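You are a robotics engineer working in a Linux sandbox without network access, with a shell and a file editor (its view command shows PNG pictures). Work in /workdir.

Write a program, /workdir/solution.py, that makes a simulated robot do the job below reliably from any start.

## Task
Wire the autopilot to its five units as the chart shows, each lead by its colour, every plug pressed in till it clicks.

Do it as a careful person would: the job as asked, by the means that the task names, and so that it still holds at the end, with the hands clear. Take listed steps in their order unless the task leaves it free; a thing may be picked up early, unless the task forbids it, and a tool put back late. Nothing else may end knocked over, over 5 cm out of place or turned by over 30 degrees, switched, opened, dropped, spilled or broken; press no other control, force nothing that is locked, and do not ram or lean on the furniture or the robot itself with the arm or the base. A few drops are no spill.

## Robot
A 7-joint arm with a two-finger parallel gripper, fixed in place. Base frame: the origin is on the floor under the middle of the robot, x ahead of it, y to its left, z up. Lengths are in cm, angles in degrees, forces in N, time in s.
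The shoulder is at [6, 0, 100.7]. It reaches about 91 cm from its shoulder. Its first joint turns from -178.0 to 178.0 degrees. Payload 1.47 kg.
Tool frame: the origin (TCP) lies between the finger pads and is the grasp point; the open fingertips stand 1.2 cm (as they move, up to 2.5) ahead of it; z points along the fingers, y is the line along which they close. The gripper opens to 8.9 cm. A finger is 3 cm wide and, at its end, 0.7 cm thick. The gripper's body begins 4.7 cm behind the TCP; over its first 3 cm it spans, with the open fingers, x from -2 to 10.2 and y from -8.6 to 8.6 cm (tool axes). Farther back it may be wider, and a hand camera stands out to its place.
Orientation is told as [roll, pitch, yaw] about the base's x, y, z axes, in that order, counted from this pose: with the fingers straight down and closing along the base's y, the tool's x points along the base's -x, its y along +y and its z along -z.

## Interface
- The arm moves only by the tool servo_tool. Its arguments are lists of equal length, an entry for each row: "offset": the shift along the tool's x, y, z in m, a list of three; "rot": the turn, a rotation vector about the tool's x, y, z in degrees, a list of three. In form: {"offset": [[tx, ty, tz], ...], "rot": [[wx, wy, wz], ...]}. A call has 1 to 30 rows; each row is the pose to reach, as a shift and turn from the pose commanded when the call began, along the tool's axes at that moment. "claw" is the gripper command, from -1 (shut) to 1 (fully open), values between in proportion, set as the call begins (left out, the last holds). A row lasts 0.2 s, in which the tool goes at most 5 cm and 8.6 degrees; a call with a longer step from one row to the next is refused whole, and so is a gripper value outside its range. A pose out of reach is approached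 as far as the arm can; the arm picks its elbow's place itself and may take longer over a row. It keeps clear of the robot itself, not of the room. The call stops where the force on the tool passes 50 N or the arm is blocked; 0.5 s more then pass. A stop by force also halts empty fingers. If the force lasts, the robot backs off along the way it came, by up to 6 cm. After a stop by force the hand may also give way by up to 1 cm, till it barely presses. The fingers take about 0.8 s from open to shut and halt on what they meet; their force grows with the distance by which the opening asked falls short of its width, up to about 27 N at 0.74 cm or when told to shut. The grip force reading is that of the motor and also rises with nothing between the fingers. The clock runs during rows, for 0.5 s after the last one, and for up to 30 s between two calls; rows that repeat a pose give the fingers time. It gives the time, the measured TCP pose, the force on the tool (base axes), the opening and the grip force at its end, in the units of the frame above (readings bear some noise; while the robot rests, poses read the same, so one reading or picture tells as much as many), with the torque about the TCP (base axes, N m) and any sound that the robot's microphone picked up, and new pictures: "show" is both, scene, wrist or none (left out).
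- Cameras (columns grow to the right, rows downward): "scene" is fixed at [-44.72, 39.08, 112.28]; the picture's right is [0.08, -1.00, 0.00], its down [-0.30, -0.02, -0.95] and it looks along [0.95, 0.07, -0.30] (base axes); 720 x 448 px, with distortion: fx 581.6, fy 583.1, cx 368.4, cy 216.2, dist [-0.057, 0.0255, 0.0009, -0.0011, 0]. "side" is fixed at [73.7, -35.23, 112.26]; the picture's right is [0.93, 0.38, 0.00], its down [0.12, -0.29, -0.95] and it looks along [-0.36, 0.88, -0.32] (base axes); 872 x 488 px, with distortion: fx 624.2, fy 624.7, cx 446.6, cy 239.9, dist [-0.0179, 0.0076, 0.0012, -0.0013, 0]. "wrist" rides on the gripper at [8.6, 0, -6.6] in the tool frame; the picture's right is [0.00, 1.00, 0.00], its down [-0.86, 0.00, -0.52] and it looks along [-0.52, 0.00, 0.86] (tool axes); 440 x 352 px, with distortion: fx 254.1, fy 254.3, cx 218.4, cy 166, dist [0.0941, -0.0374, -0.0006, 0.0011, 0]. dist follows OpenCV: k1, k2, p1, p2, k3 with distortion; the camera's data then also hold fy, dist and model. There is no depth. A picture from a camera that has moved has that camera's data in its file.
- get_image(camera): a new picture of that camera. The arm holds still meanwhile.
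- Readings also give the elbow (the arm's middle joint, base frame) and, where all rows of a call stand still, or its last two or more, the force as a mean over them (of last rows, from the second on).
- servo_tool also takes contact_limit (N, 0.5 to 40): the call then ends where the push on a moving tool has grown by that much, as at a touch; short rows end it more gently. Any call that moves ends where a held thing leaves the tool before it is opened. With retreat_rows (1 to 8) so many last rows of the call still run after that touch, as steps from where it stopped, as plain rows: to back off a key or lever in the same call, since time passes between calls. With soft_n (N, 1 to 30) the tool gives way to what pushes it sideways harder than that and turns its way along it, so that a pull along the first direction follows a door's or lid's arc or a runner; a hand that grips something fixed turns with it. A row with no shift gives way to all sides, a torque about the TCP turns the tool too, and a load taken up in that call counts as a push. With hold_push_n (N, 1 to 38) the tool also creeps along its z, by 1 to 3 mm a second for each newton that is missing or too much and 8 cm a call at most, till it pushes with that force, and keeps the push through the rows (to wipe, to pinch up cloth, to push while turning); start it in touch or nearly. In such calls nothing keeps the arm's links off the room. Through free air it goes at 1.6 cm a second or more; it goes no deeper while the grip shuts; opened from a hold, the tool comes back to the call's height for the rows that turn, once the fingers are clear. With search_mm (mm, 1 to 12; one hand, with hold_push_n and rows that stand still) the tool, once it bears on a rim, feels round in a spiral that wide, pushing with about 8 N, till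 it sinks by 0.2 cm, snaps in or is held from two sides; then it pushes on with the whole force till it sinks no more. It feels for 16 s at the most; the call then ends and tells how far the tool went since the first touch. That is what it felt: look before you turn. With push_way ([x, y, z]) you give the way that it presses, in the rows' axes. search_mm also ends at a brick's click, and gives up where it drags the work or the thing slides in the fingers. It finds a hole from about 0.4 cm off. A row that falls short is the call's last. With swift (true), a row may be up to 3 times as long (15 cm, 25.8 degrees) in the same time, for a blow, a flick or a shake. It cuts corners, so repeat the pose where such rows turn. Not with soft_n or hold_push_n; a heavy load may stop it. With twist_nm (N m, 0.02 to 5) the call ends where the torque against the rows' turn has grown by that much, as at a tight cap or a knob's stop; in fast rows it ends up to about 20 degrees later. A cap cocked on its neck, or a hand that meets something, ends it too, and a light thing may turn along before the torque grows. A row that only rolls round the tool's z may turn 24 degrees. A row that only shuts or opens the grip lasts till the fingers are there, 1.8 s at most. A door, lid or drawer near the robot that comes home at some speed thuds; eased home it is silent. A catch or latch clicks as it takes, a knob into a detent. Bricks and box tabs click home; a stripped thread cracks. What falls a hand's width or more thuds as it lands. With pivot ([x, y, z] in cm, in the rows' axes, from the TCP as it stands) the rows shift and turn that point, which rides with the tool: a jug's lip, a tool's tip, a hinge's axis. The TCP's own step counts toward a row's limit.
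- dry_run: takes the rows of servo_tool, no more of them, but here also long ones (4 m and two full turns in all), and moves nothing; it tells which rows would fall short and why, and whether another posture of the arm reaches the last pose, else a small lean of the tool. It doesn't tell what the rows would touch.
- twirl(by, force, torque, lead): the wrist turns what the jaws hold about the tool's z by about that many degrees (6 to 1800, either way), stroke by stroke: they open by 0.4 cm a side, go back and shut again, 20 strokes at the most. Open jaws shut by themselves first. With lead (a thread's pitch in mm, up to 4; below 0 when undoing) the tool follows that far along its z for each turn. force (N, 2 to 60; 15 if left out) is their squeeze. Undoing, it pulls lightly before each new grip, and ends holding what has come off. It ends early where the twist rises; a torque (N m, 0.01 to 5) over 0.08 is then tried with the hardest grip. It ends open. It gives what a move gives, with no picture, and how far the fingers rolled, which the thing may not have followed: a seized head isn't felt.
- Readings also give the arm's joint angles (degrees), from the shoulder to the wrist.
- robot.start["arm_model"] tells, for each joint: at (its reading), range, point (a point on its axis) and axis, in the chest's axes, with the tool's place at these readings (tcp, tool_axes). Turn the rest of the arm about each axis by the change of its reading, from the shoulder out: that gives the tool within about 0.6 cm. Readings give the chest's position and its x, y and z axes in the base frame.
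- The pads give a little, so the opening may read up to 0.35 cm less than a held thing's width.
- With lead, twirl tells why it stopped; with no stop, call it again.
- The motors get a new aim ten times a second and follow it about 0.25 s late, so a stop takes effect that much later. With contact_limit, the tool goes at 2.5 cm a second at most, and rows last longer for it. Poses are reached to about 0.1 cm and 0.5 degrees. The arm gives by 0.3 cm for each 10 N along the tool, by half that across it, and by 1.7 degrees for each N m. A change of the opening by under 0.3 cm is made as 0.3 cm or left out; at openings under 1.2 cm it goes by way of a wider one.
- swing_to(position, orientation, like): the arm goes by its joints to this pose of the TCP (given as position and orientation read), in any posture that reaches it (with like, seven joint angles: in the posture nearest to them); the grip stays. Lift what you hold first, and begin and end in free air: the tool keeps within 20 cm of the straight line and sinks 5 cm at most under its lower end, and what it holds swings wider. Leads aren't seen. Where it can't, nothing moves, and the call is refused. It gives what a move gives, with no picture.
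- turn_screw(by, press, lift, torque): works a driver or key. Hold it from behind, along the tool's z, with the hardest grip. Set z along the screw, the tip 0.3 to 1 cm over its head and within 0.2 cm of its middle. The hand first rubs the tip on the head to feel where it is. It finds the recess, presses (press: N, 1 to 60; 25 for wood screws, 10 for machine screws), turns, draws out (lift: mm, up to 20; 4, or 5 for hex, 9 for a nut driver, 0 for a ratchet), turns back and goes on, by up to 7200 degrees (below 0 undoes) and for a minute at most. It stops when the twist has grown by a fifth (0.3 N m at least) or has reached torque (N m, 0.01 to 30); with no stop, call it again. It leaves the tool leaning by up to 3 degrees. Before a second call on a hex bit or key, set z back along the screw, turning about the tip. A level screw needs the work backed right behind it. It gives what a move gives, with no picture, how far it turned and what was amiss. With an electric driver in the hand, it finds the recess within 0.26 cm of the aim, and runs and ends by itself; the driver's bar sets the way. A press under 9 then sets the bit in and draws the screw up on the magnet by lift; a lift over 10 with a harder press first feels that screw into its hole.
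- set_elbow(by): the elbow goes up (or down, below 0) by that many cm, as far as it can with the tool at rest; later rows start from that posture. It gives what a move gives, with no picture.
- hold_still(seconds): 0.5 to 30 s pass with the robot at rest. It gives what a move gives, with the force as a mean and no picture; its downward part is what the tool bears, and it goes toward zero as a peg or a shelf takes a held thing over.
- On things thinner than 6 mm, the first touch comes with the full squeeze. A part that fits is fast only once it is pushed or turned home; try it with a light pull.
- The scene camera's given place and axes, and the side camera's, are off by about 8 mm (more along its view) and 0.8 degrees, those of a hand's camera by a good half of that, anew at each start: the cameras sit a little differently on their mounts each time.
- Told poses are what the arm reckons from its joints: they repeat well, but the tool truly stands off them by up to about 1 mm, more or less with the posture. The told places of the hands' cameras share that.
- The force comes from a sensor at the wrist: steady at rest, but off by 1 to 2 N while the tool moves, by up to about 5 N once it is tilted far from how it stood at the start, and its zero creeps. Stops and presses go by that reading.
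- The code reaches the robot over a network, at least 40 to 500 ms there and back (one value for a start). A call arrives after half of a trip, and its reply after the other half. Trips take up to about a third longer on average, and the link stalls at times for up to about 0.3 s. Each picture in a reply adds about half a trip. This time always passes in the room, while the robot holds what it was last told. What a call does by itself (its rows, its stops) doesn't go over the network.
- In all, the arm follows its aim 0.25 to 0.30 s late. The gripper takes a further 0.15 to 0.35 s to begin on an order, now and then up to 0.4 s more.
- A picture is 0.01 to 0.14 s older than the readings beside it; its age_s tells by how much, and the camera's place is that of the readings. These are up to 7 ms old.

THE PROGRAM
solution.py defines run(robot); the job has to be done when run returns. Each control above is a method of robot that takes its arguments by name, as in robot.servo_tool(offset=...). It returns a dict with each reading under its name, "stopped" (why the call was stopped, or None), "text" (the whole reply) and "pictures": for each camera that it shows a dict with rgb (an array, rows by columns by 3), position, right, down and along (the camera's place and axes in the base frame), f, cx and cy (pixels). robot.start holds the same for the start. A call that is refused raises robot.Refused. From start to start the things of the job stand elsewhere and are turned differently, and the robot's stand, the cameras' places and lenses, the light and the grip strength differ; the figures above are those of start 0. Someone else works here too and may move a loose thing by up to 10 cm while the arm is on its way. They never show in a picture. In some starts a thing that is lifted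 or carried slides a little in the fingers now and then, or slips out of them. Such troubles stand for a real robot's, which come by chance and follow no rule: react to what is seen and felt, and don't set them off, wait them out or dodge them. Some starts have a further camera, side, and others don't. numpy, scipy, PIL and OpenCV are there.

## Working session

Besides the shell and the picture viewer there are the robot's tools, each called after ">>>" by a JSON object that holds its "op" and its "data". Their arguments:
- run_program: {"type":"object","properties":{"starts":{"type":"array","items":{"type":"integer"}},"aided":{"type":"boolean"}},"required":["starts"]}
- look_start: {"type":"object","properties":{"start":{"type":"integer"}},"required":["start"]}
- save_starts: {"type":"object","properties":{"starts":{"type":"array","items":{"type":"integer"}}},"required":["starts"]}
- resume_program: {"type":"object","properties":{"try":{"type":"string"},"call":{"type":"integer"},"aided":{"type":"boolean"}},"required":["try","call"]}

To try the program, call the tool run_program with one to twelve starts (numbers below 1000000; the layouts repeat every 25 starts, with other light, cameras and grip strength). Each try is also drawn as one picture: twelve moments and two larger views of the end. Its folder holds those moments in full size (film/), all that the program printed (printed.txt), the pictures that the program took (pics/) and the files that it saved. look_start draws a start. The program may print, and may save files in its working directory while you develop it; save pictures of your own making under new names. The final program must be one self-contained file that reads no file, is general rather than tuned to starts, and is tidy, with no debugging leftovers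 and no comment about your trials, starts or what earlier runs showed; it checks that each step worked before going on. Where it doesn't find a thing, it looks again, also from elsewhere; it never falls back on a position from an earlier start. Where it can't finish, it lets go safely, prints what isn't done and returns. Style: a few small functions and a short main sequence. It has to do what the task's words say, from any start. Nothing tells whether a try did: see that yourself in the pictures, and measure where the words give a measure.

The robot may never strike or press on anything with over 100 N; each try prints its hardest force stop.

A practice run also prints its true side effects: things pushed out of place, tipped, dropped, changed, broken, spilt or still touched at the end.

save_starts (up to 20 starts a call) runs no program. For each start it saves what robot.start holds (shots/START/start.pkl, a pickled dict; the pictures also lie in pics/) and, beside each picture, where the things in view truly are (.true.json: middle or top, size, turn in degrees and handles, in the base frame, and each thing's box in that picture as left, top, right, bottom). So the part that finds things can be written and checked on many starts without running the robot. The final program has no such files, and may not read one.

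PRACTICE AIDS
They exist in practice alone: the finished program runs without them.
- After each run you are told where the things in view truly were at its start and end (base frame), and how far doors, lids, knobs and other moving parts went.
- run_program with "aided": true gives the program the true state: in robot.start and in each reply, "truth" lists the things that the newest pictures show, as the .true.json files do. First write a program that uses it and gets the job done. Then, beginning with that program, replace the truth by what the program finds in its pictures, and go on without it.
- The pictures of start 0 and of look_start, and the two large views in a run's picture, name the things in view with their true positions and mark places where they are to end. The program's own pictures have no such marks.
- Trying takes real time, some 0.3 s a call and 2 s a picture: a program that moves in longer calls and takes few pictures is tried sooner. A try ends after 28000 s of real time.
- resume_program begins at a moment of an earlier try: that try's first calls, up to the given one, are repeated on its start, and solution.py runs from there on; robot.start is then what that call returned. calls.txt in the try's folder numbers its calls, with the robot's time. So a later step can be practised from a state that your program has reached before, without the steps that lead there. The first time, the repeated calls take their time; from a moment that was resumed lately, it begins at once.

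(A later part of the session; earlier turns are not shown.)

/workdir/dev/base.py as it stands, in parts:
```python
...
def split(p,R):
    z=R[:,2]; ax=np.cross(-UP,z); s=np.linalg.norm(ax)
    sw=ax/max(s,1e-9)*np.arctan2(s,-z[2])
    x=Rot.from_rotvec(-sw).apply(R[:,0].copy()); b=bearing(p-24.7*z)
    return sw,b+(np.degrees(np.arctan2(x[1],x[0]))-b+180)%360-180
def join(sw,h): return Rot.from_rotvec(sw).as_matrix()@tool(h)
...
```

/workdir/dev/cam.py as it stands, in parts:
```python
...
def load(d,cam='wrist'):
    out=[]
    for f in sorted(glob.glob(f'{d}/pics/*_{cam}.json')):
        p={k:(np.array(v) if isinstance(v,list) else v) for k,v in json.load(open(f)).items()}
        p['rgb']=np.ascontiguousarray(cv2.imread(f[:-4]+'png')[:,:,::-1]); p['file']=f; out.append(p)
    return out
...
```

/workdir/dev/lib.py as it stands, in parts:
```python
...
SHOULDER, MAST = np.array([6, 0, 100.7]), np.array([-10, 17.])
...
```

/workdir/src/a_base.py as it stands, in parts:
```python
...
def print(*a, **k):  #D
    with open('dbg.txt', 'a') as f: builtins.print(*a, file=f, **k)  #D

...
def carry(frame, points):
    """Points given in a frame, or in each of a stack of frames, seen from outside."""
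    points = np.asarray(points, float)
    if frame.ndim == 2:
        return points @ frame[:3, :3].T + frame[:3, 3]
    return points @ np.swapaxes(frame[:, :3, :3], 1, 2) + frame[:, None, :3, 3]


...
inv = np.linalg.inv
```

```bash
cd /workdir && cat src/g_plan.py
```

```text
# ---------------------------------------------------------------- choosing grips and ways

# plug: its pose as it lies; held: its pose in the tool's frame once gripped, y along the closing line;
# across: its size between the pads; bend: the side, along that y, to which its cord curves.
Grip = namedtuple('Grip', 'cost plug tool held opening across bend')


def fouling(cords, tool, width):
    """About how many cm of cord lie where the fingers go, and how many in the bulk of the hand."""
    local = carry(inv(tool), cords)
    local = local[norm(local - (0, 0, -5)) < 14]
    balls = hand_balls(width)
    balls = balls[balls[:, 3] > 0]
    fingers = (abs(local - (0, 0, .3)) < (1.6, width / 2 + .9, 2.3)).all(1)
    return np.array([fingers.sum(), (norm(local[:, None] - balls[:, :3]) < balls[:, 3]).any(1).sum()]) / 45


def plug_in_hand(slope, camera_side, depth):
    """A plug's pose in the tool's frame. slope: the fingers' angle off its normal, toward its pin;
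    depth: how far the pads' lowest corner reaches past its axis. The pads end just behind its face."""
    cos, sin = np.cos(np.radians(slope)), np.sin(np.radians(slope))
    tool = aimed((0, 0, 0), (-cos, 0, sin), camera_side * np.array([sin, 0, cos]))
    corners = carry(tool, [(-1.5, 0, TIP), (1.5, 0, TIP)])
    tool[:3, 3] = -depth - corners[:, 0].min(), 0, -FACE_CLEAR - corners[:, 2].max()
    return inv(tool)


def contact(slope, depth):
    """How much of the plug's length the pads bear on."""
    corner, tan = FACE_CLEAR + 3 * np.cos(np.radians(slope)), np.tan(np.radians(abs(slope) + .1))
    return min(corner + depth * tan, 2.3) - max(corner - depth / tan, FACE_CLEAR)


def grip_frames(link, plug):
    """The ways to set the closing line across a plug: the plug's frame turned so, and its size between the pads."""
    wide, thick = link.body
    if thick:
        frames = [(plug @ turn(z=roll), thick if roll % 180 else wide) for roll in range(0, 360, 90)]
    else:
        frames = [(aimed(plug[:3, 3], plug[:3, 2], UP + (1e-6, 0, 0)) @ turn(z=roll), wide) for roll in range(0, 360, 20)]
    return frames if plug[2, 2] < STANDING else [max(frames, key=lambda f: f[0][2, 0])]


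def grips(world, link, plug, loosely=False):
    """The grips on a plug that the hand has room for. loosely: also those that are only fit to move it."""
    own = carry(inv(plug), world.leads[link])
    cords = np.vstack([world.cords(link), world.leads[link][(norm(own[:, :2]) > 1.4) | (abs(own[:, 2] + 3) > 4.5)]])
    shapes = product((-40, -20, 0, 20, 40), (1, -1), (0, -18, 18, -33, 33)) if loosely else \
        [(slope, 1, 0) for slope in (45, 50, 55, 60)] + [(slope, -1, 0) for slope in (14, 20, 27, 35, 43)]
    depths = np.arange(1.3, .42, -.04)
    for (slope, camera_side, skew), (frame, across) in product(list(shapes), grip_frames(link, plug)):
        level = frame if plug[2, 2] < STANDING else aimed(plug[:3, 3], plug[:3, 2], UP)
        skewed = level @ pose(-UP * BODY / 2) @ turn(x=skew) @ pose(UP * BODY / 2)
        bend = np.clip(carry(inv(frame), world.leads[link])[:, 1].mean(), -1, 1)
        for spare in (1.6, .9):
            opening = across + spare + abs(skew) / 25
            tools = np.array([skewed @ inv(plug_in_hand(slope, camera_side, depth)) for depth in depths])
            fits = np.flatnonzero(world.hand_room(tools, opening) > .04)
            if not len(fits) or world.hand_room(tools[fits[0]] @ pose((0, 0, -APPROACH)), opening)[0] < 0:
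                continue
            tool, depth = tools[fits[0]], depths[fits[0]]
            cost = (world.ease(tool) + fouling(cords, tool, opening) @ (6, .5) + 1.6 - spare + abs(skew) / 10
                    + 6 * excess(1.3 - contact(slope, depth)) + 1.5 * (camera_side < 0) + excess(5 * (.55 - depth)))
            if cost < 40:
                yield Grip(cost, frame, tool, plug_in_hand(slope, camera_side, depth), opening, across, bend)


def seatings(world, link, end, grip):
    """The tool's poses with the held plug home in its socket, each with its cost, the best first."""
    if link.body[1]:
        leans = (0, 180) if grip.across == link.body[0] else (90, 270)
    else:
        leans = range(-120, 121, 15)
    cords, found = world.cords(link), []
    for lean in leans:
        tool = world.home(link, end, lean) @ inv(grip.held)
        way = np.array([tool, tool @ pose((0, 0, -APPROACH)), raised(tool, 6)])
        if world.hand_room(way, grip.across + RELEASE).min() > 0:
            cost = world.ease(tool) + fouling(cords, tool, grip.across + RELEASE) @ (2, .6) + excess(abs(lean) / 90)
            found.append((cost, tool))
    return sorted((seat for seat in found if seat[0] < 30), key=lambda seat: seat[0])


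def resting_places(world, link, plugs, costs):
    """Of some poses on the table, those where a plug can be gripped well, each with its cost, the best first."""
    plugs = np.array(plugs)
    around = carry(plugs, grid([0], (-2, 0, 2), (1.5, -1, -3.5)))
    local = carry(inv(world.board), around)
    cords = world.cords(link)
    cords = cKDTree(np.vstack([cords[world.height(cords) < 6], SHOULDER]))
    costs = (np.array(costs) + excess(3.2 - cords.query(around)[0].min(1)) + excess(3 - world.gap(around + .7 * UP).min(1))
             + 9 * excess(-5 - local[..., 1].min(1)) + excess(abs(local[..., 0]).max(1) - 37)
             + 50 * (world.gap(around - .4 * UP).min(1) < .2))
    found = []
    for index in np.argsort(costs)[:70]:
        tools = [plugs[index] @ inv(plug_in_hand(slope, side, .5)) for slope, side in ((55, 1), (14, -1))]
        ease = [world.ease(tool) + 30 * excess(-world.hand_room(tool, 3.3)[0]) for tool in tools]
        found.append((costs[index] + min(min(ease) + 4, ease[0]), plugs[index]))
    return sorted((place for place in found if place[0] < 40), key=lambda place: place[0])


def places_round(world, link, end):
    """Where the loose plug may lie, pointing away, while the other is in this socket."""
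    socket = world.socket(link, end)
    socket[2] = world.board[2, 3] + .6
    ways = [(heading(angle), far) for angle in range(0, 360, 10) for far in (15, 18, 21, 24)]
    return resting_places(world, link, [aimed(socket + far * way, way, UP) for way, far in ways],
                          [((far - 19) / 3.5) ** 2 for _, far in ways])


def places_near(world, link, plug):
    """Where a plug that is hard to reach may be laid instead."""
    yaw = np.degrees(np.arctan2(plug[1, 2], plug[0, 2]))
    middle = np.array([*plug[:2, 3], world.board[2, 3] + .6])
    moves = grid(*[np.arange(-21, 22, 3)] * 2, (-60, -30, 0, 30, 60))
    plugs = [aimed(middle + (x, y, 0), heading(yaw + twist), UP) for x, y, twist in moves]
    far = [excess(norm((p[:3, 3] - 17 * p[:3, 2] - SHOULDER)[:2]) - 56) for p in plugs]
    return resting_places(world, link, plugs, norm(moves * (.15, .15, .03)) + .3 * np.array(far))


def upright(world, grip, seat, place, height):
    """The tool's pose with the held plug turned as for its socket, at this height over a place."""
    return pose((*place[:2], world.board[2, 3] + height), (seat @ grip.held)[:3, :3]) @ inv(grip.held)


def way_by_landing(world, link, grip, seat, landing):
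    """The stops for a lead's first plug: the lead is hung over the landing, the other plug is set down there,
    and the lead is drawn out to the socket."""
    plug = seat @ grip.held
    over = landing[:3, 3] - 3 * grip.bend * plug[:3, 1] + 1.5 * plug[:3, 0]
    stops = [raised(grip.tool, 12), upright(world, grip, seat, over, 24), upright(world, grip, seat, over, 19)]
    sweep = np.linspace(carry(landing, -3 * UP), plug[:3, 3] + 8 * UP, 20)
    cost = 1.2 * (1 - grip.bend * plug[:3, 1] @ landing[:3, 2]) + snagging(world, link, sweep)
    return cost, stops + [raised(seat, 8), raised(seat, HOVER + link.pin)]


def snagging(world, link, points):
    """How much of the other leads is near these points, which the lead's cord will sweep."""
    cords = world.cords(link)
    return (cKDTree(points).query(cords[world.height(cords) > 2.5])[0] < 1.2).sum() / 45


def ways_on_tether(world, link, end, grip, seat):
    """The stops for a lead's second plug, round the seated one in front, behind or above, each with its cost."""
    anchor, plug = world.socket(link, 1 - end) + (BODY + RELIEF) * UP, seat @ grip.held
    middle = ((grip.tool @ grip.held)[:3, 3] + plug[:3, 3]) / 2
    for aside, height, cost in ((8, 13, 0), (-6, 14, 3), (0, 19, 3)):
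        via = middle + aside * heading(world.front)
        stops = [raised(grip.tool, height / 2), upright(world, grip, seat, via, height), raised(seat, height - 6)]
        tools = np.array(through([grip.tool] + stops))
        tails = carry(tools @ grip.held, [-UP * (BODY + RELIEF)])[:, 0]
        if norm(tails[len(tails) // 3:] - anchor).max() < TETHER:
            cost += snagging(world, link, np.linspace(tails, anchor, 16).reshape(-1, 3))
            yield cost, stops + [raised(seat, HOVER + link.pin)]


def best_run(world, grip, stops, start=None):
    """The postures that take the gripped plug through the stops, and their cost; None if there is no clear way."""
    runs = []
    for long_way in (False, True):
        tools = through(stops, long_way)
        if world.hand_room(np.array(tools), grip.across).min() > -.02:
            run = postures_along(world, tools, start)
            if run:
                runs.append((run[0], run[1] + 3 * long_way))
        if runs and runs[0][1] < 12:
            break
    return min(runs, key=lambda run: run[1], default=None)


def approach(grip):
    """The stops from high over a plug down to its grip."""
    ready = grip.tool @ pose((0, 0, -APPROACH))
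    return [raised(ready @ pose((0, 0, -3)), 11), ready, grip.tool]


# stops: the way on from the grip; rest: where a loose plug will then lie; first: the posture to begin in.
Plan = namedtuple('Plan', 'cost grip stops rest first')


def best_plan(world, options):
    """The best of the most promising plans for which the arm has a way."""
    plans = []
    for plan in sorted(options, key=lambda option: option.cost)[:40]:
        run = best_run(world, plan.grip, approach(plan.grip) + plan.stops)
        if run:
            plans.append(plan._replace(cost=plan.cost + run[1] / 3, first=run[0][0]))
        if len(plans) == 4:
            break
    return min(plans, key=lambda plan: plan.cost, default=None)


def plan_plugging(world, link, end):
    """The best way to bring one of the lead's loose plugs over a socket."""
    options, tethered = [], (link, 1 - end) in world.seated
    landings = [] if tethered else places_round(world, link, end)[:12:3]
    candidates = [grip for plug in world.loose[link] for grip in grips(world, link, plug)]
    for grip in sorted(candidates, key=lambda grip: grip.cost)[:16]:
        for seat_cost, seat in seatings(world, link, end, grip)[:3]:
            ways = [(cost, stops, None) for cost, stops in ways_on_tether(world, link, end, grip, seat)] if tethered else []
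            for landing_cost, landing in landings:
                cost, stops = way_by_landing(world, link, grip, seat, landing)
                ways.append((cost + landing_cost, stops, landing[:3, 3]))
            options += [Plan(grip.cost + seat_cost + cost, grip, stops, rest, None) for cost, stops, rest in ways]
    return best_plan(world, options)


def way_to_rest(world, grip, start, place):
    """The stops that lay the held plug down at a place."""
    tools = np.array([raised(place @ inv(grip.held), lift) for lift in np.arange(.05, 3, .1)])
    tool = tools[np.argmax(world.hand_room(tools, grip.opening) > .08)]
    lift = 3 if norm(tool[:3, 3] - start[:3, 3]) < 22 and world.height(start[:3, 3]) < 4 else 8
    return [raised(start, lift), raised(tool, lift), tool]


def plan_moving(world, link, end):
    """The best way to lay one of the lead's loose plugs where it is easier to grip."""
    options = []
    for plug in world.loose[link]:
        places = places_round(world, link, 1 - end) if (link, 1 - end) in world.seated else places_near(world, link, plug)
        candidates = sorted(grips(world, link, plug, loosely=True), key=lambda grip: grip.cost)
        options += [Plan(grip.cost + cost, grip, way_to_rest(world, grip, grip.tool, place), place[:3, 3], None)
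                    for grip in candidates[:5] for cost, place in places[:4]]
    return best_plan(world, options)
```

```bash
cd /workdir && cat src/h_act.py
```

```text
# ---------------------------------------------------------------- handling the plugs

def go_through(arm, world, stops, grip=None):
    """Takes the tool through the stops from where it is."""
    run = best_run(world, grip, [arm.aim] + stops, arm.joints) if grip else \
        postures_along(world, through([arm.aim] + stops), arm.joints)
    if not run:
        raise Trouble('no way for the arm')
    arm.follow(run[0])


def holding(arm):
    """Whether the jaws' opening is that of a plug."""
    return arm.grip is not None and .95 < arm.width < 2.15


def close_on(arm, grip, tool):
    """Shuts the jaws on a plug. A flat one that jams by its edges is taken higher and pressed level."""
    arm.jaws(0)
    for _ in range(3):
        if not grip.across + .1 < arm.width < 2.15:
            return
        print('   jammed', arm.width)  #D
        arm.jaws(arm.width + .7)
        arm.slide(raised(tool, .4))
        arm.jaws(0)
        arm.slide(tool, contact_limit=14)
        arm.jaws(0)


def aim_again(arm, world, link, grip):
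    """Looks at the plug from close by and returns the tool's pose for its grip, set right."""
    TAG[0] = 'ready'  #D
    outline = Outline([arm.look()], world.colour[link], link, carry(grip.plug, -UP * BODY / 2), grip.across)
    plug = outline.fit(grip.plug, LEVEL) if outline.windows else None
    if plug is not None: print('   ready', round(outline.match(plug), 2), (inv(grip.plug) @ plug)[:3, 3], off(plug, link, world))  #D
    if plug is None or outline.match(plug) < .55 or norm(plug[:3, 3] - grip.plug[:3, 3]) > 1:
        raise Trouble('the plug is not where it was seen')
    return plug @ inv(grip.plug) @ grip.tool


def take(arm, world, link, plan):
    """Comes down on a plug, looks once more and grips it."""
    grip = plan.grip
    arm.travel(world, plan.first)
    arm.jaws(grip.opening)
    go_through(arm, world, approach(grip)[1:2])
    tool = grip.tool if grip.plug[2, 2] < STANDING else aim_again(arm, world, link, grip)
    arm.slide(tool @ pose((0, 0, 1 - APPROACH)))
    arm.slide(tool, contact_limit=6)
    if norm(arm.tool[:3, 3] - tool[:3, 3]) > .5:
        raise Trouble('something is in the way of the fingers')
    close_on(arm, grip, tool)
    arm.grip = grip._replace(tool=arm.aim, held=inv(arm.tool) @ tool @ grip.held)
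    TAG[0] = 'grip'; arm.look()  #D
    print('   grip', arm.width, (inv(tool) @ arm.tool)[:3, 3], off(arm.tool @ arm.grip.held, link, world))  #D
    if not holding(arm):
        raise Trouble('the grip missed the plug')


def rise(arm, world):
    """Takes the empty hand up over the cords; where one has caught on it, dips and goes round."""
    for attempt in range(8):
        short = 22 - world.height(carry(arm.aim, TIP * UP))
        if short < 2:
            break
        back = -arm.aim[:3, 2] * (1, 1, 0) * short / 2
        ways = [pose(UP * short + back * share) @ arm.aim for share in (1, .4, 0, -.5)]
        runs = [postures_along(world, between(arm.aim, tool), arm.joints) for tool in ways]
        costs = [(run[1] if run else 200) + 3 * index + 500 * (world.hand_room(tool, arm.width)[0] < 1)
                 for index, (run, tool) in enumerate(zip(runs, ways))]
        if not arm.slide(ways[np.argmin(costs)], contact_limit=5):
            print('   rise stopped', short.round(), world.height(carry(arm.aim, TIP * UP)).round(), str(arm.reply['stopped'])[:70])  #D
            aside = arm.aim @ pose(((0, 4, -2), (0, -6, -2), (-4, 0, -2), (4, 2, -2))[attempt % 4])
            if world.hand_room(raised(aside, -2), arm.width)[0] > 1:
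                arm.slide(raised(arm.aim, -2), contact_limit=5)
                arm.slide(raised(aside, -2), contact_limit=5)
    arm.jaws(WIDE)


def let_go(arm, world):
    """Opens the jaws a little and draws the hand back and up."""
    if world.height(carry(arm.aim, TIP * UP)) < 18:
        arm.jaws(min(max(arm.width, 1.2) + RELEASE, 4))
        arm.slide(arm.aim @ pose((0, 0, -APPROACH)), contact_limit=6)
    arm.grip = None
    rise(arm, world)


def clicks(arm, rows, force, way, **options):
    """Presses through the rows; tells whether the plug was heard to click."""
    reply = arm.servo(rows, hold_push_n=force, push_way=unit(way).tolist(), **options)
    arm.aim = arm.tool
    plug = arm.tool @ arm.grip.held; print('   press', force, options.get('search_mm'), reply.get('heard'), plug[:3, 3] - SOCK[0], np.degrees(np.arccos(-plug[2, 2])).round(1), reply['wrist_force'], reply.get('the tool went since the first touch'), str(reply['stopped'])[17:30]) if force > 5 or reply.get('heard') else 0  #D
    return 'snap' in str(reply.get('heard'))
SOCK = [0]  #D


def press_through(arm):
    """Presses a plug that has entered its socket, circling a little so that it does not jam, then eases off."""
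    way = -arm.aim[2, :3] * (1, 1, GIVE)
    for force, radius in ((20, .35), (26, .6)):
        rows = [pose(radius * min(row / 14, 1) * heading(60 * row)) @ arm.aim for row in range(26)] + [arm.aim] * 2
        if clicks(arm, rows, force, way) | clicks(arm, [arm.aim] * 6, 4, way):
            return True
    return False


def press_home(arm, world, link, end):
    """Lowers the held plug onto its socket, feels for the hole and presses till it clicks."""
    socket = world.socket(link, end)
    SOCK[0] = socket  #D
    hover = aimed(socket + (link.pin + HOVER) * UP, -UP, (arm.aim @ arm.grip.held)[:3, 0]) @ inv(arm.grip.held)
    for reach in (4, 9):
        arm.slide(hover)
        TAG[0] = 'hover'; arm.look()  #D
        print('   hover', arm.width, off(arm.tool @ arm.grip.held, link, world))  #D
        if not holding(arm):
            raise Trouble('the plug slipped out')
        arm.slide(raised(hover, .2 - HOVER), contact_limit=4)
        if clicks(arm, [arm.aim] * 2, 10, -arm.aim[2, :3], search_mm=reach):
            return
        entered = (arm.tool @ arm.grip.held)[2, 3] - socket[2] < link.pin - .2
        if entered and press_through(arm):
            return
        arm.slide(raised(arm.aim, link.pin + HOVER))
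        if entered:
            break
    raise Trouble('the plug did not click')


def put_down(arm, world, link, end):
    """Lays the held plug on a free part of the table."""
    for _, place in places_round(world, link, 1 - end if world.seats(link) else end)[:12]:
        run = best_run(world, arm.grip, [arm.aim] + way_to_rest(world, arm.grip, arm.aim, place), arm.joints)
        if run:
            arm.follow(run[0])
            world.expected[link] = place[:3, 3]
            return


def locate(arm, world, link):
    """Looks for the lead's loose plugs: where they should be, where its cord shows, then all over the table."""
    everywhere = carry(world.board, [(-30, 4, 0), (30, 4, 0), (0, 6, 0), (-32, 18, 0), (32, 18, 0)])
    for place in (world.expected.get(link), None, *everywhere):
        if world.loose[link]:
            return
        if place is None:
            low = world.leads[link][world.height(world.leads[link]) < 4]
            place = np.median(low, 0) if len(low) > 100 else None
        if place is not None:
            TAG[0] = 'locate'  #D
            survey(arm, world, place)
    if not world.loose[link]:
        raise Trouble('no loose plug was found')


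def plug_in(arm, world, link, may_move):
    """One try at the lead's next socket. A plug that cannot be gripped well is moved instead, if that is allowed."""
    world.loose[link] = world.standing.pop(link, None) or world.loose[link]
    locate(arm, world, link)
    end = world.open_end(link)
    plan = plan_plugging(world, link, end)
    moving = plan_moving(world, link, end) if plan is None or may_move and plan.cost > 25 else None
    print(world.colour[link], end, 'plan', desc(world, plan), 'move', desc(world, moving), 't', arm.reply['clock'], 'n', len(LOG)); LOG[-1]['state'] = snap(world)  #D
    plan = moving if moving and (plan is None or moving.cost < plan.cost - 10) else plan
    if plan is None:
        world.expected[link] = world.loose[link][0][:3, 3]
        raise Trouble('the plug is out of reach')
    world.expected[link] = plan.grip.plug[:3, 3]
    take(arm, world, link, plan)
    if plan is not moving and abs(arm.width - plan.grip.across) > .15:
        raise Trouble('the plug sits askew in the fingers')
    world.leads[link] = np.zeros((0, 3))
    if plan.rest is not None:
        world.expected[link] = plan.rest
    TRACE[0] = world.colour[link] if TRACE[1] and end == 0 and plan is not moving else None  #D
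    go_through(arm, world, plan.stops, arm.grip)
    TRACE[0] = None  #D
    if plan is not moving:
        press_home(arm, world, link, end)
        world.seated.add((link, end))
    let_go(arm, world)


def recover(arm, world, link):
    """After a step that failed: lays down what is held and takes the hand clear."""
    if holding(arm) and world.height((arm.tool @ arm.grip.held)[:3, 3]) > 2.5:
        with suppress(Trouble, arm.robot.Refused):
            put_down(arm, world, link, world.open_end(link))
    let_go(arm, world)


def connect(arm, world, link):
    """Plugs in both ends of a lead, the unit's first, and looks whether they hold."""
    for attempt in range(10):
        try:
            plug_in(arm, world, link, attempt % 3 < 2)
        except (Trouble, arm.robot.Refused) as trouble:
            print('  TROUBLE', str(trouble)[:100], 't', arm.reply['clock'])  #D
            recover(arm, world, link)
        world.loose[link] = []
        if world.open_end(link) is None:
            TAG[0] = 'done'  #D
            survey(arm, world, (world.socket(link, 0) + world.socket(link, 1)) / 2)
        if world.open_end(link) is None:
            return


def next_link(world, waiting):
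    """The back row goes first, as the hand leans over the front row; in it, the middle lead if it is easy."""
    back = [link for link in waiting if link.sockets[1][1] > 0]
    if len(back) < 2:
        return (back or waiting)[0]
    plans = {link: plan_plugging(world, link, world.open_end(link)) for link in back}
    return min(back, key=lambda link: (plans[link].cost if plans[link] else 60) + 8 * abs(link.sockets[1][0]))


def wire_all(arm, world):
    """Works through the leads, then again through any that are not home."""
    for _ in range(3):
        tried = []
        while waiting := [link for link in world.unfinished() if link not in tried]:
            tried.append(next_link(world, waiting))
            connect(arm, world, tried[-1])
        TAG[0] = 'done'  #D
        survey(arm, world, world.board[:3, 3])
        if not world.unfinished():
            return


def run(robot):
    arm, world = Arm(robot), None
    try:
        world = find_board(arm)
        DBG.append(world)  #D
        read_chart(arm, world)
        TAG[0] = 'first'  #D
        for x in (28, -28):
            survey(arm, world, carry(world.board, (x, 4, 0)))
        wire_all(arm, world)
    except (Trouble, robot.Refused) as trouble:
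        print('Stopped early:', trouble)
        if world:
            with suppress(Trouble, robot.Refused):
                let_go(arm, world)
    finally:  #D
        if world: pickle.dump(dict(log=LOG, board=world.board, chart=world.chart, fix=arm.mount_fix, tint=arm.tint), open('log.pkl', 'wb'))  #D
    missing = [link.name for link in (world.unfinished() if world else LINKS)]
    print('Not wired: ' + ', '.join(missing) if missing else 'All five leads are wired.')
    print('t', arm.reply['clock'])  #D
DBG = []  #D
def snap(w): return dict(seated=[(LINKS.index(l), e) for l, e in w.seated], leads=[np.float32(w.leads[l]) for l in LINKS], loose=[list(w.loose[l]) for l in LINKS])  #D
def desc(w, p):  #D
    if not p: return 'none'  #D
    g = p.grip; loc = lambda x: carry(inv(w.board), x).round().astype(int)[:2]  #D
    return f"c{p.cost:.0f} g{g.cost:.0f} a{np.degrees(np.arcsin(g.held[2,2])):.0f}{'B' if g.held[0,2]>0 else 'A'} b{g.bend:.0f} w{g.across} at{loc(g.plug[:3,3])} dip{-np.degrees(np.arcsin(g.plug[2,2])):.0f} roll{np.degrees(np.arcsin(g.plug[2,1])):.0f}" + (f" rest{loc(p.rest)}" if p.rest is not None else '')  #D
def off(plug, link, w):  #D
    T = [t for t in LOG[-1]['truth'] or [] if t['name'] == w.colour[link] + ' plug']  #D
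    if not T: return ''  #D
    m = carry(plug, -UP * (BODY - link.pin) / 2); t = min(T, key=lambda t: norm(m - t['centre']))  #D
    return f"true{plug[:3,:3].T @ (t['centre'] - m)} tilt {t['tilt']} vs {np.degrees(np.arccos(-plug[2,2])):.0f}"  #D
```

```bash
cd /workdir && cat dev/off.py dev/t12.py dev/t13.py sm.sh callof.sh; nproc; ls runs | tail -30
```

```text
from lib import *
import glob
class FA: pass
def loadrun(d):
    D=pickle.load(open(f'/workdir/runs/{d}/log.pkl','rb')); a=FA(); a.mount_fix=D['fix']; a.tint=D['tint']; a.width=8.87; V=[]
    for l in D['log']:
        a.tool=l['tool']; a.width=l['width']; v=View(l['pic'],a); v.tag=l['tag']; v.truth=l['truth']; V.append(v)
    w=World(D['board']); w.chart=D.get('chart'); w.colour={L:c for L,c in zip(LINKS,('blue','yellow','green','red','white'))}
    return a,w,V
def mont(ims,nc,fn='/workdir/dev/v.png'):
    ims=[np.ascontiguousarray(i) for i in ims]
    while len(ims)%nc: ims.append(np.zeros_like(ims[0]))
    cv2.imwrite(fn,np.vstack([np.hstack(ims[i:i+nc]) for i in range(0,len(ims),nc)])[...,::-1])
R14=[f'014_start{s}' for s in (101,103,105,108,110,111,113,115,116,119,121,124)]
RGB={'blue':(40,80,255),'yellow':(220,190,0),'green':(0,170,60),'red':(230,30,30),'white':(120,120,120)}
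def draw(w,k=9,extra=()):
    top=np.full((int(42*k),int(100*k),3),255,np.uint8); side=np.full((int(22*k),int(100*k),3),255,np.uint8)
    T=lambda p:(int((p[0]+50)*k),int((28-p[1])*k)); S=lambda p:(int((p[0]+50)*k),int((21-p[2])*k))
    for x0,x1,y0,y1,h in CASES: cv2.rectangle(top,T((x0,y0)),T((x1,y1)),(0,0,0)); cv2.rectangle(side,S((x0,0,0)),S((x1,0,h)),(0,0,0))
    c=carry(inv(w.board)@w.chart,[(-21,0,0),(21,0,0)]); cv2.line(top,T(c[0]),T(c[1]),(0,0,0),2)
    for L in LINKS:
        for p in carry(inv(w.board),w.leads[L]): cv2.circle(top,T(p),1,RGB[w.colour[L]],-1); cv2.circle(side,S(p),1,RGB[w.colour[L]],-1)
        for pl in w.loose[L]:
            a,b=carry(inv(w.board)@pl,[(0,0,-2.6),(0,0,1)]); cv2.arrowedLine(top,T(a),T(b),(255,0,255),1); cv2.arrowedLine(side,S(a),S(b),(255,0,255),1)
    for p in extra: p=carry(inv(w.board),p); cv2.circle(top,T(p),2,(0,200,200),-1); cv2.circle(side,S(p),2,(0,200,200),-1)
    return np.vstack([top,side])
def restore(w,s):
    w.seated={(LINKS[i],e) for i,e in s['seated']}; w.leads={L:np.float64(p) for L,p in zip(LINKS,s['leads'])}; w.loose={L:list(p) for L,p in zip(LINKS,s['loose'])}
def logof(d): return pickle.load(open(f'/workdir/runs/{d}/log.pkl','rb'))['log']
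def tiles(vs,L,colour,plugs,mid,half=35,k=4):
    ims=[]
    for v in vs:
        u=v.pixels(mid).astype(int).clip(0,(439,351))
        for src in (v.rgb,np.repeat(v.mask(colour)[...,None]*255,3,2).astype(np.uint8)):
            im=cv2.resize(np.pad(src,((half,half),(half,half),(0,0)))[u[1]:u[1]+2*half,u[0]:u[0]+2*half],None,fx=k,fy=k,interpolation=cv2.INTER_CUBIC)
            for P,c in zip(plugs,((255,0,255),(0,255,255),(255,128,0))):
                for part in plug_parts(L,L.body[0]):
                    h=cv2.convexHull(np.float32((v.pixels(carry(P,part))-u+half+.5)*k)); cv2.polylines(im,[h.astype(np.int32)],True,c,1)
            ims.append(im)
    return ims
def world_at(s):
    w=World(s['board']); w.chart=s['chart']; w.colour=dict(zip(LINKS,('blue','yellow','green','red','white'))); restore(w,s['state']); return w,LINKS[s['li']]
# collect all planning states of a batch
from off import *
import sys,re
S=[]
for d in sorted(glob.glob(f'/workdir/runs/{sys.argv[1]}_start*')):
    D=pickle.load(open(d+'/log.pkl','rb')); seen=set()
    for l in open(d+'/dbg.txt'):
        if ' plan ' in l:
            t=l.split(); n=int(t[-1]); li=('blue','yellow','green','red','white').index(t[0]); st=D['log'][n-1]['state']
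            key=(li,t[1],tuple(np.round(st['loose'][li][0][:2,3]/2)))
            if key in seen: continue
            seen.add(key); S.append(dict(run=d[-12:],n=n,li=li,end=int(t[1]),state=st,board=D['board'],chart=D['chart'],line=l))
pickle.dump(S,open(f'states{sys.argv[1]}.pkl','wb')); print(len(S))
from off import *
ims=[]
for s in pickle.load(open('states018.pkl','rb')):
    if 'plan none move none' not in s['line']: continue
    w,L=world_at(s); out=[]
    for p in w.loose[L]:
        G=sorted(grips(w,L,p,True),key=lambda g:g.cost)
        pl=places_round(w,L,1-s['end']) if w.seats(L) else places_near(w,L,p)
        out.append(f"at{carry(inv(w.board),p[:3,3]).round(1)} r{norm(p[:2,3]-SHOULDER[:2]):.0f} grips {len(G)} {G[0].cost if G else 0:.0f} places {len(pl)}")
    print(s['run'][-3:],s['n'],w.colour[L],s['end'],*out)
    im=draw(w,5)[:210]; cv2.putText(im,f"{s['run'][-3:]} {s['n']} {w.colour[L]}",(3,15),0,.5,(0,0,0),1); ims.append(im)
mont(ims,3)
#!/bin/bash
for d in /workdir/runs/$1_start*; do echo "== $(basename $d) $(tail -2 $d/dbg.txt | tr '\n' ' ') plans $(grep -c ' plan ' $d/dbg.txt)"; awk '/ plan /{p=substr($1,1,1) $2} /TROUBLE|HEARD|UNSEATED|jammed|rise stopped|refused|Traceback|Error|Stopped/{k=($1=="TROUBLE")? $3" "$4" "$5" "$6 : ($1=="HEARD"||$1=="UNSEATED")? $1" "$2 : $1; c[p":"k]++} END{for(k in c) print k" x"c[k]}' $d/dbg.txt | sort | tr '\n' ';'; echo; done
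#!/bin/bash
# run dir, picture count -> call number
grep get_image /workdir/runs/$1/calls.txt | sed -n "$2p"
2
014_start105
014_start108
014_start110
014_start111
014_start113
014_start115
014_start116
014_start119
014_start121
014_start124
015_start113
016_start107
016_start113
017_start107
018_start200
018_start201
018_start202
018_start203
018_start204
018_start205
018_start206
018_start208
018_start209
018_start210
018_start211
018_start212
019_start203
020_start203
021_start203
022_start203
```

View /workdir/start0/pics/000_scene.png

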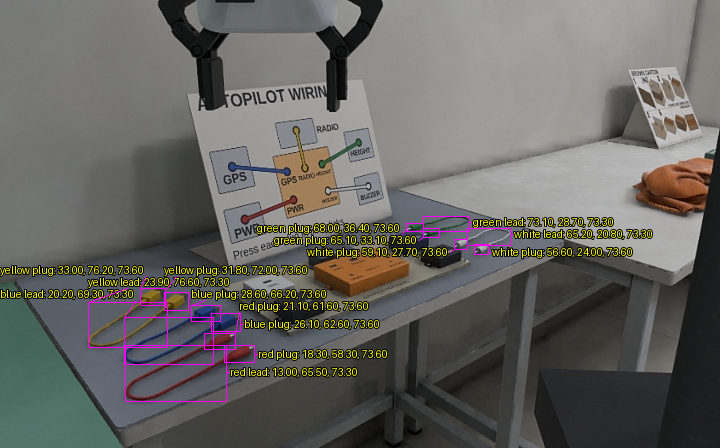

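```bash
cd /workdir/dev && sed -i "s/            key=(li/            if not st['loose'][li]: continue\n            key=(li/" t12.py && time python3 t12.py 018 && time python3 t13.py
```

```text
245
200 18 yellow 0 at[-27.9  16.1   0.6] r81 grips 4 28 places 55 at[-25.9  12.3   0.6] r76 grips 20 15 places 59
200 149 green 0 at[29.2 11.1  0.6] r72 grips 32 7 places 37
200 220 green 0 at[27.1  7.2  0.9] r67 grips 20 8 places 70
200 254 yellow 0 at[-25.7  12.3   0.6] r76 grips 20 25 places 62 at[-27.9  16.1   0.6] r81 grips 4 24 places 64
200 379 green 1 at[20.1  6.9  0.5] r65 grips 0 0 places 33
202 203 yellow 1 at[-14.6  18.4   0.6] r62 grips 2 12 places 10
203 25 yellow 1 at[-0.5 12.7  0.9] r55 grips 0 0 places 7
204 25 green 1 at[33.1 14.4  0.5] r72 grips 0 0 places 20
204 139 yellow 1 at[-4.2 12.7  0.8] r60 grips 0 0 places 6
204 294 blue 0 at[-25.9   6.8   0.6] r58 grips 0 0 places 69 at[-27.5   3.9   0.6] r56 grips 4 36 places 63
206 174 yellow 1 at[-5.7 14.3  0.6] r67 grips 0 0 places 15
208 167 yellow 1 at[-18.   14.8   0.6] r65 grips 0 0 places 4
209 65 yellow 1 at[14.  13.5  0.8] r62 grips 0 0 places 6
211 165 green 1 at[20.5  8.7  0.6] r66 grips 2 9 places 43
211 492 yellow 1 at[-19.5  13.8   0.6] r68 grips 0 0 places 9
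real	0m3.218s
user	0m1.521s
sys	0m1.589s

real	0m23.675s
user	0m23.334s
sys	0m0.525s
```

View /workdir/dev/v.png

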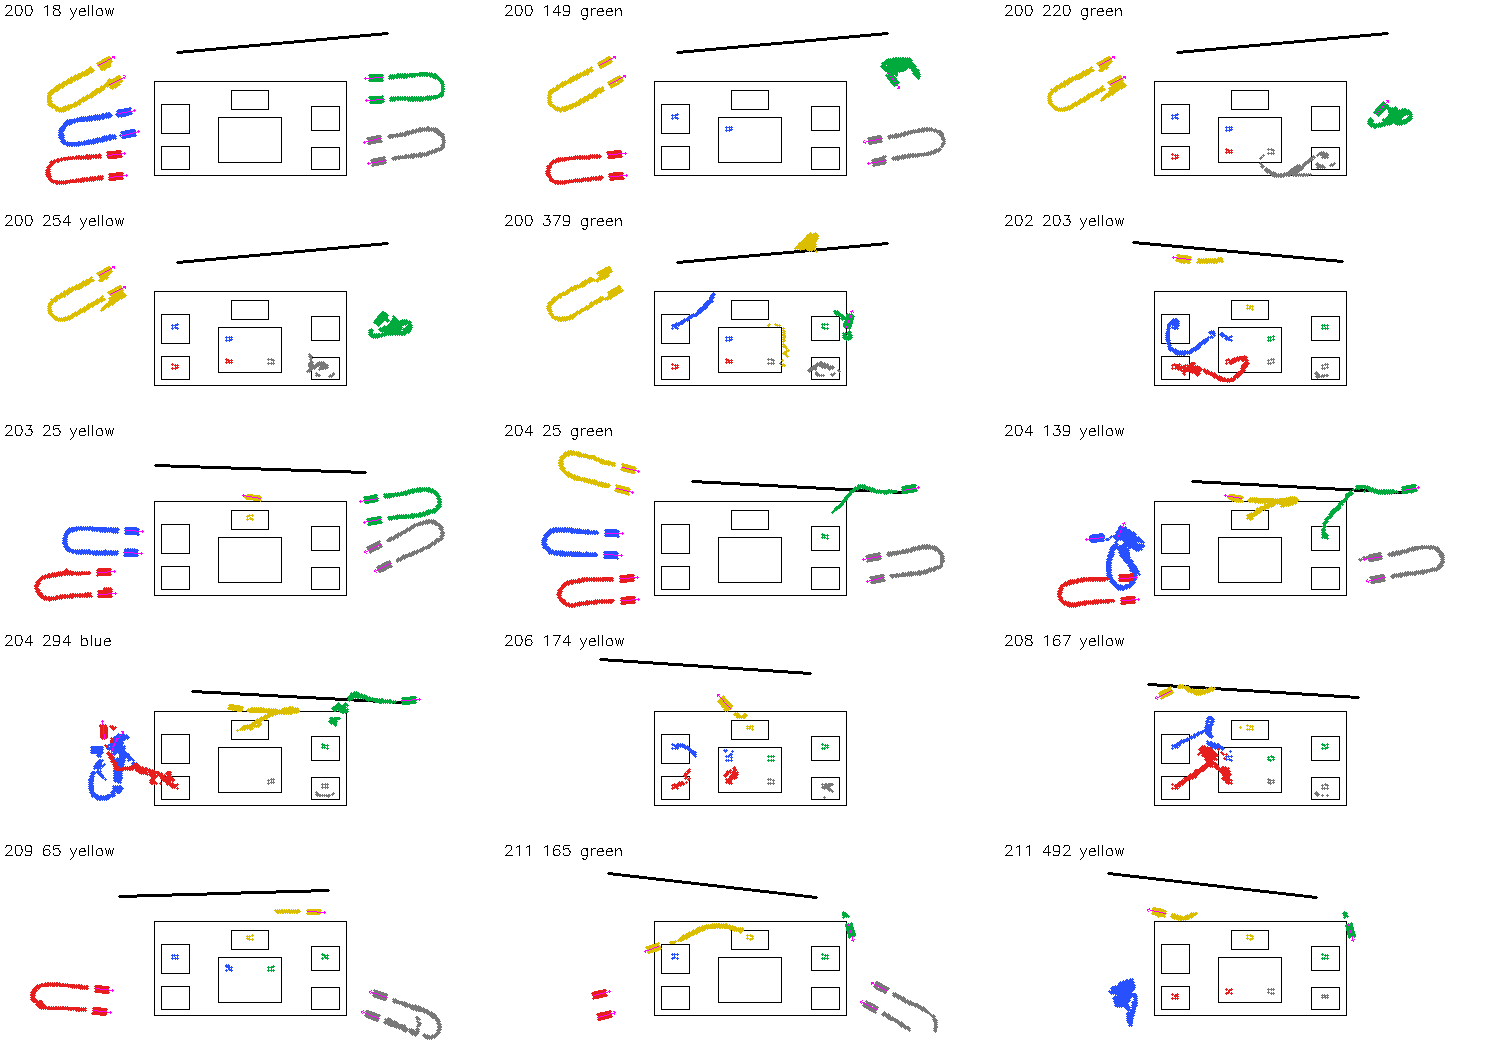

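```bash
cd /workdir && cat > dev/t14.py <<'E'
from off import *
import sys,re
for d in sorted(glob.glob(f'/workdir/runs/{sys.argv[1]}_start*')):
    D=pickle.load(open(d+'/log.pkl','rb')); B=D['board']; sh=carry(inv(B),SHOULDER); c=carry(inv(B)@D['chart'],[(-21,0,0),(21,0,0)])
    print(d[-3:],'shoulder',sh[:2].round(0),'chart',c[:,:2].round(0).tolist())
    prev={}
    for l in open(d+'/dbg.txt'):
        if ' plan ' in l:
            t=l.split(); n=int(t[-1]); li=('blue','yellow','green','red','white').index(t[0]); st=D['log'][n-1]['state']
            if t[1]=='1' and t[0] in prev and prev[t[0]].split()[1]=='0' and st['loose'][li] and t[0] in sys.argv[2:]:
                p=inv(B)@st['loose'][li][0]; m=re.search(r'(a\S+[AB] b\S+).*?rest(\[.*?\])',prev[t[0]])
                print('    ',t[0],m.groups() if m else '', '->',p[:3,3].round(0),'yaw',np.degrees(np.arctan2(p[1,2],p[0,2])).round(),'roll',np.degrees(np.arcsin(p[2,1])).round(),' '.join(t[3:6]))
            prev[t[0]]=l
E
cd dev && python3 t14.py 018 yellow blue green
```

```text
200 shoulder [  6. -57.] chart [[-14.0, 18.0], [27.0, 21.0]]
     blue ('a60B b1', '[-33   3]') -> [-25.   3.   1.] yaw -149.0 roll -0.0 c23 g11 a27A
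     green ('a45B b-1', '[33  6]') -> [20.  7.  1.] yaw 73.0 roll 43.0 none move none
201 shoulder [  6. -47.] chart [[-24.0, 17.0], [18.0, 21.0]]
     green ('a14A b-1', '[30 15]') -> [28. 15.  1.] yaw 9.0 roll 0.0 c9 g3 a55B
     blue ('a20A b1', '[-33   3]') -> [-31.   5.   1.] yaw -148.0 roll -0.0 c17 g8 a45B
     yellow ('a45B b1', '[19 17]') -> [10. 17.  1.] yaw 48.0 roll 0.0 none move c5
202 shoulder [  1. -42.] chart [[-23.0, 22.0], [19.0, 18.0]]
     green ('a14A b-1', '[34 14]') -> [29. 13.  1.] yaw 3.0 roll 0.0 c8 g3 a55B
     blue ('a55B b-1', '[-33   6]') -> [-28.   6.   1.] yaw -167.0 roll -0.0 c29 g9 a35A
     yellow ('a60B b1', '[-19  17]') -> [-15.  18.   1.] yaw 172.0 roll 0.0 none move none
203 shoulder [  1. -42.] chart [[-19.0, 19.0], [23.0, 18.0]]
     yellow ('a50B b-1', '[-23  15]') -> [-0. 13.  1.] yaw 172.0 roll -90.0 none move none
     green ('a14A b-1', '[34 14]') -> [29. 13.  1.] yaw 2.0 roll 0.0 c13 g5 a45B
     blue ('a55B b-1', '[-33   3]') -> [-27.   5.   1.] yaw -169.0 roll -90.0 none move c1
204 shoulder [ -4. -47.] chart [[-12.0, 16.0], [30.0, 13.0]]
     green ('a14A b1', '[32  9]') -> [33. 14.  0.] yaw 9.0 roll -8.0 none move none
     yellow ('a60B b-1', '[-23  15]') -> [-4. 13.  1.] yaw 170.0 roll -90.0 none move none
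     blue ('a45B b1', '[-32   9]') -> [-24.  11.   1.] yaw -107.0 roll -0.0 c34 g6 a14A
205 shoulder [ -4. -37.] chart [[-19.0, 19.0], [23.0, 18.0]]
     yellow ('a27A b-1', '[-23  15]') -> [-13.  14.   1.] yaw -149.0 roll -0.0 none move c9
     green ('a14A b-1', '[35 10]') -> [32.  7.  1.] yaw 13.0 roll 0.0 c14 g6 a45B
     blue ('a50B b1', '[-33   3]') -> [-25.   4.   1.] yaw -139.0 roll -0.0 c74 g5 a14A
206 shoulder [  1. -52.] chart [[-30.0, 22.0], [12.0, 19.0]]
     green ('a14A b1', '[33  6]') -> [34. 10.  1.] yaw 10.0 roll 0.0 c10 g4 a50B
     blue ('a20A b-1', '[-33   3]') -> [-33.   7.   1.] yaw -163.0 roll -0.0 c17 g10 a35A
     yellow ('a45B b-1', '[-19  17]') -> [-6. 14.  1.] yaw 133.0 roll 0.0 none move none
208 shoulder [  1. -47.] chart [[-20.0, 17.0], [22.0, 15.0]]
     green ('a14A b-1', '[35 10]') -> [30. 11.  1.] yaw -8.0 roll 0.0 c11 g2 a14A
     blue ('a20A b1', '[-33   6]') -> [-32.   7.   1.] yaw -158.0 roll -0.0 c17 g7 a45B
     yellow ('a35A b-1', '[-24  11]') -> [-18.  15.   1.] yaw -153.0 roll -0.0 none move none
209 shoulder [  1. -47.] chart [[-26.0, 17.0], [16.0, 18.0]]
     green ('a14A b-1', '[33  3]') -> [30.  5.  1.] yaw -28.0 roll -0.0 c12 g2 a14A
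     blue ('a20A b1', '[-33   3]') -> [-32.   5.   1.] yaw -151.0 roll -0.0 c18 g9 a50B
     yellow ('a60B b-1', '[24 11]') -> [14. 14.  1.] yaw -3.0 roll -90.0 none move none
210 shoulder [  1. -42.] chart [[-9.0, 19.0], [33.0, 13.0]]
     green ('a14A b-1', '[35 10]') -> [26. 10.  1.] yaw -11.0 roll -0.0 none move c9
     blue ('a60B b1', '[-35  10]') -> [-26.   9.   1.] yaw -164.0 roll -0.0 c15 g5 a55B
     yellow ('a60B b1', '[-19  17]') -> [-9. 17.  1.] yaw 87.0 roll 0.0 c19 g9 a45B
211 shoulder [ -4. -52.] chart [[-28.0, 21.0], [13.0, 16.0]]
     yellow ('a60B b-1', '[-23  15]') -> [-4. 13.  1.] yaw 162.0 roll -77.0 none move c8
     blue ('a45B b1', '[-30  15]') -> [-16.  13.   1.] yaw 15.0 roll -62.0 c29 g24 a45B
     green ('a14A b-1', '[33  3]') -> [20.  9.  1.] yaw -74.0 roll -0.0 none move none
     blue ('a35A b-1', '[-35  10]') -> [-18.   2.   2.] yaw 107.0 roll -65.0 c43 g37 a50B
212 shoulder [  1. -42.] chart [[-27.0, 17.0], [15.0, 18.0]]
     yellow ('a60B b-1', '[23 15]') -> [13. 14.  1.] yaw 45.0 roll -90.0 none move c9
     green ('a14A b-1', '[33  6]') -> [29.  8.  1.] yaw -17.0 roll 0.0 c9 g2 a60B
     blue ('a20A b1', '[-33   6]') -> [-31.   7.   1.] yaw -157.0 roll -0.0 c19 g7 a50B
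```

```bash
cd /workdir && grep -l trace runs/*/dbg.txt | tail; for d in $(grep -l trace runs/*/dbg.txt | tail -2); do echo $d; grep -E "trace| plan " $d | cut -c1-170 | head -40; ls $(dirname $d)/pics | grep -c scene; done
```

```text
(no output)
```

```bash
cd /workdir && ls runs | tr '\n' ' '; echo; head -12 runs/018_start203/dbg.txt | cut -c1-200; ./callof.sh 018_start203 18; sed -n 95,135p runs/018_start203/calls.txt | cut -c1-110; ls runs/018_start203 runs/018_start203/pics | head -30 | tr '\n' ' '; cat dev/e10.py | head -30
```

```text
003_start0 004_start0 005_start0 005_start10 005_start11 005_start7 006_start7 007_start7 008_start7 009_start7 010_start7 011_start7 012_start7 013_start0 013_start7 014_start101 014_start103 014_start105 014_start108 014_start110 014_start111 014_start113 014_start115 014_start116 014_start119 014_start121 014_start124 015_start113 016_start107 016_start113 017_start107 018_start200 018_start201 018_start202 018_start203 018_start204 018_start205 018_start206 018_start208 018_start209 018_start210 018_start211 018_start212 019_start203 020_start203 021_start203 022_start203 
board 8 0.09 [122.15 114.32  91.83] [34.99 30.71 73.02]
yellow 0 plan c22 g6 a50B b-1 w1.7 at[-26  11] dip-0 roll0 rest[-23  15] move none t 77.8 n 18
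   ready 0.99 [ 0.   -0.08 -0.03] true[-0.02  0.14  0.02] tilt 90 vs 90
   grip 1.67 [ 0.02 -0.01 -0.01] true[-0.02  0.    0.06] tilt 90 vs 90
   hover 1.71 true[ 0.06 -0.   -0.  ] tilt 3 vs 0
   press 14 4 None [0.02 0.01 0.48] 2.6 [-1.67, -2.45, 8.66] [-0.09, -0.12, -0.48]  it sank and bears again, or is h
   press 28 None snap [ 0.08  0.13 -0.01] 1.6 [-6.48, -6.3, 22.25] None 
yellow 1 plan none move none t 178.5 n 25
  TROUBLE the plug is out of reach t 178.5
yellow 1 plan none move none t 215.2 n 29
  TROUBLE the plug is out of reach t 215.2
yellow 1 plan none move none t 243.1 n 33
62 77.8 s get_image
95 168.5 s hold_still
96 168.6 s get_image
97 170.5 s swing_to
98 171.5 s hold_still
99 171.6 s get_image
100 173.2 s swing_to
101 174.8 s swing_to
102 175.9 s hold_still
103 175.9 s get_image
104 177.3 s swing_to
105 178.5 s hold_still
106 178.5 s get_image
107 198.2 s servo_tool
108 200.5 s swing_to
109 202.6 s swing_to
110 203.7 s hold_still
111 203.8 s get_image
112 205.8 s swing_to
113 207.8 s swing_to
114 208.8 s hold_still
115 208.9 s get_image
116 210.4 s swing_to
117 211.5 s hold_still
118 211.6 s get_image
119 214.1 s swing_to
120 215.2 s hold_still
121 215.2 s get_image
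122 228.5 s servo_tool
123 230.3 s servo_tool
124 231.9 s swing_to
125 233.0 s hold_still
126 233.1 s get_image
127 234.8 s swing_to
128 236.7 s swing_to
129 237.7 s hold_still
130 237.8 s get_image
131 239.3 s swing_to
132 240.3 s hold_still
133 240.4 s get_image
134 242.0 s swing_to
135 243.1 s hold_still
runs/018_start203: calls.txt dbg.txt film film.png log.pkl pics printed.txt solution.py  runs/018_start203/pics: 000_scene.json 000_scene.png 000_side.json 000_side.png 000_wrist.json 000_wrist.png 003_wrist.json 003_wrist.png 008_wrist.json 008_wrist.png 012_wrist.json 012_wrist.png 017_wrist.json 017_wrist.png 020_wrist.json 020_wrist.png 025_wrist.json 025_wrist.png 028_wrist.json def run(robot):
    arm = Arm(robot); top = arm.tool.copy()
    def say(tag, r):
        d = inv(top) @ arm.tool; arm.aim = arm.tool
        T=[t for t in robot.get_image(camera='wrist')['truth'] if t['name'].endswith(' plug')]; t=min(T,key=lambda t:norm(t['centre']-carry(arm.tool,(0,0,2))))
        print(tag, r.get('heard'), (arm.tool[:3,3]-top[:3,3]).round(1), np.degrees(Rotation.from_matrix(d[:3,:3]).magnitude()).round(), np.round(r['wrist_force']), t['centre'][2], t['tilt'], end=' | ')
        return 'snap' in str(r.get('heard'))
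    def push(f, n=10, comp=.5, wig=0, **o):
        way = unit(-arm.aim[2,:3]*(1,1,comp)); rows=[pose(wig*min(i/14,1)*heading(60*i)*(i<n-2))@arm.aim for i in range(n)]
        return say(f'{f}', arm.servo(rows, hold_push_n=f, push_way=way.tolist(), **o))
    def again():
        for k in range(2): r=arm.servo([raised(arm.aim, 1.)]*3); arm.aim=arm.tool
        arm.slide(top); arm.aim=arm.tool; arm.slide(top); print(); arm.slide(raised(top,-.7))
    arm.slide(raised(top,-.7))
    for rep in range(2):
        print('comp+wig', end=' '); push(10, comp=1, search_mm=4) or push(22, 28, wig=.4); again()
        print('comp', end=' '); push(10, comp=1, search_mm=4) or push(24); again()
        print('direct', end=' '); push(22, 28, wig=.4); again()
```

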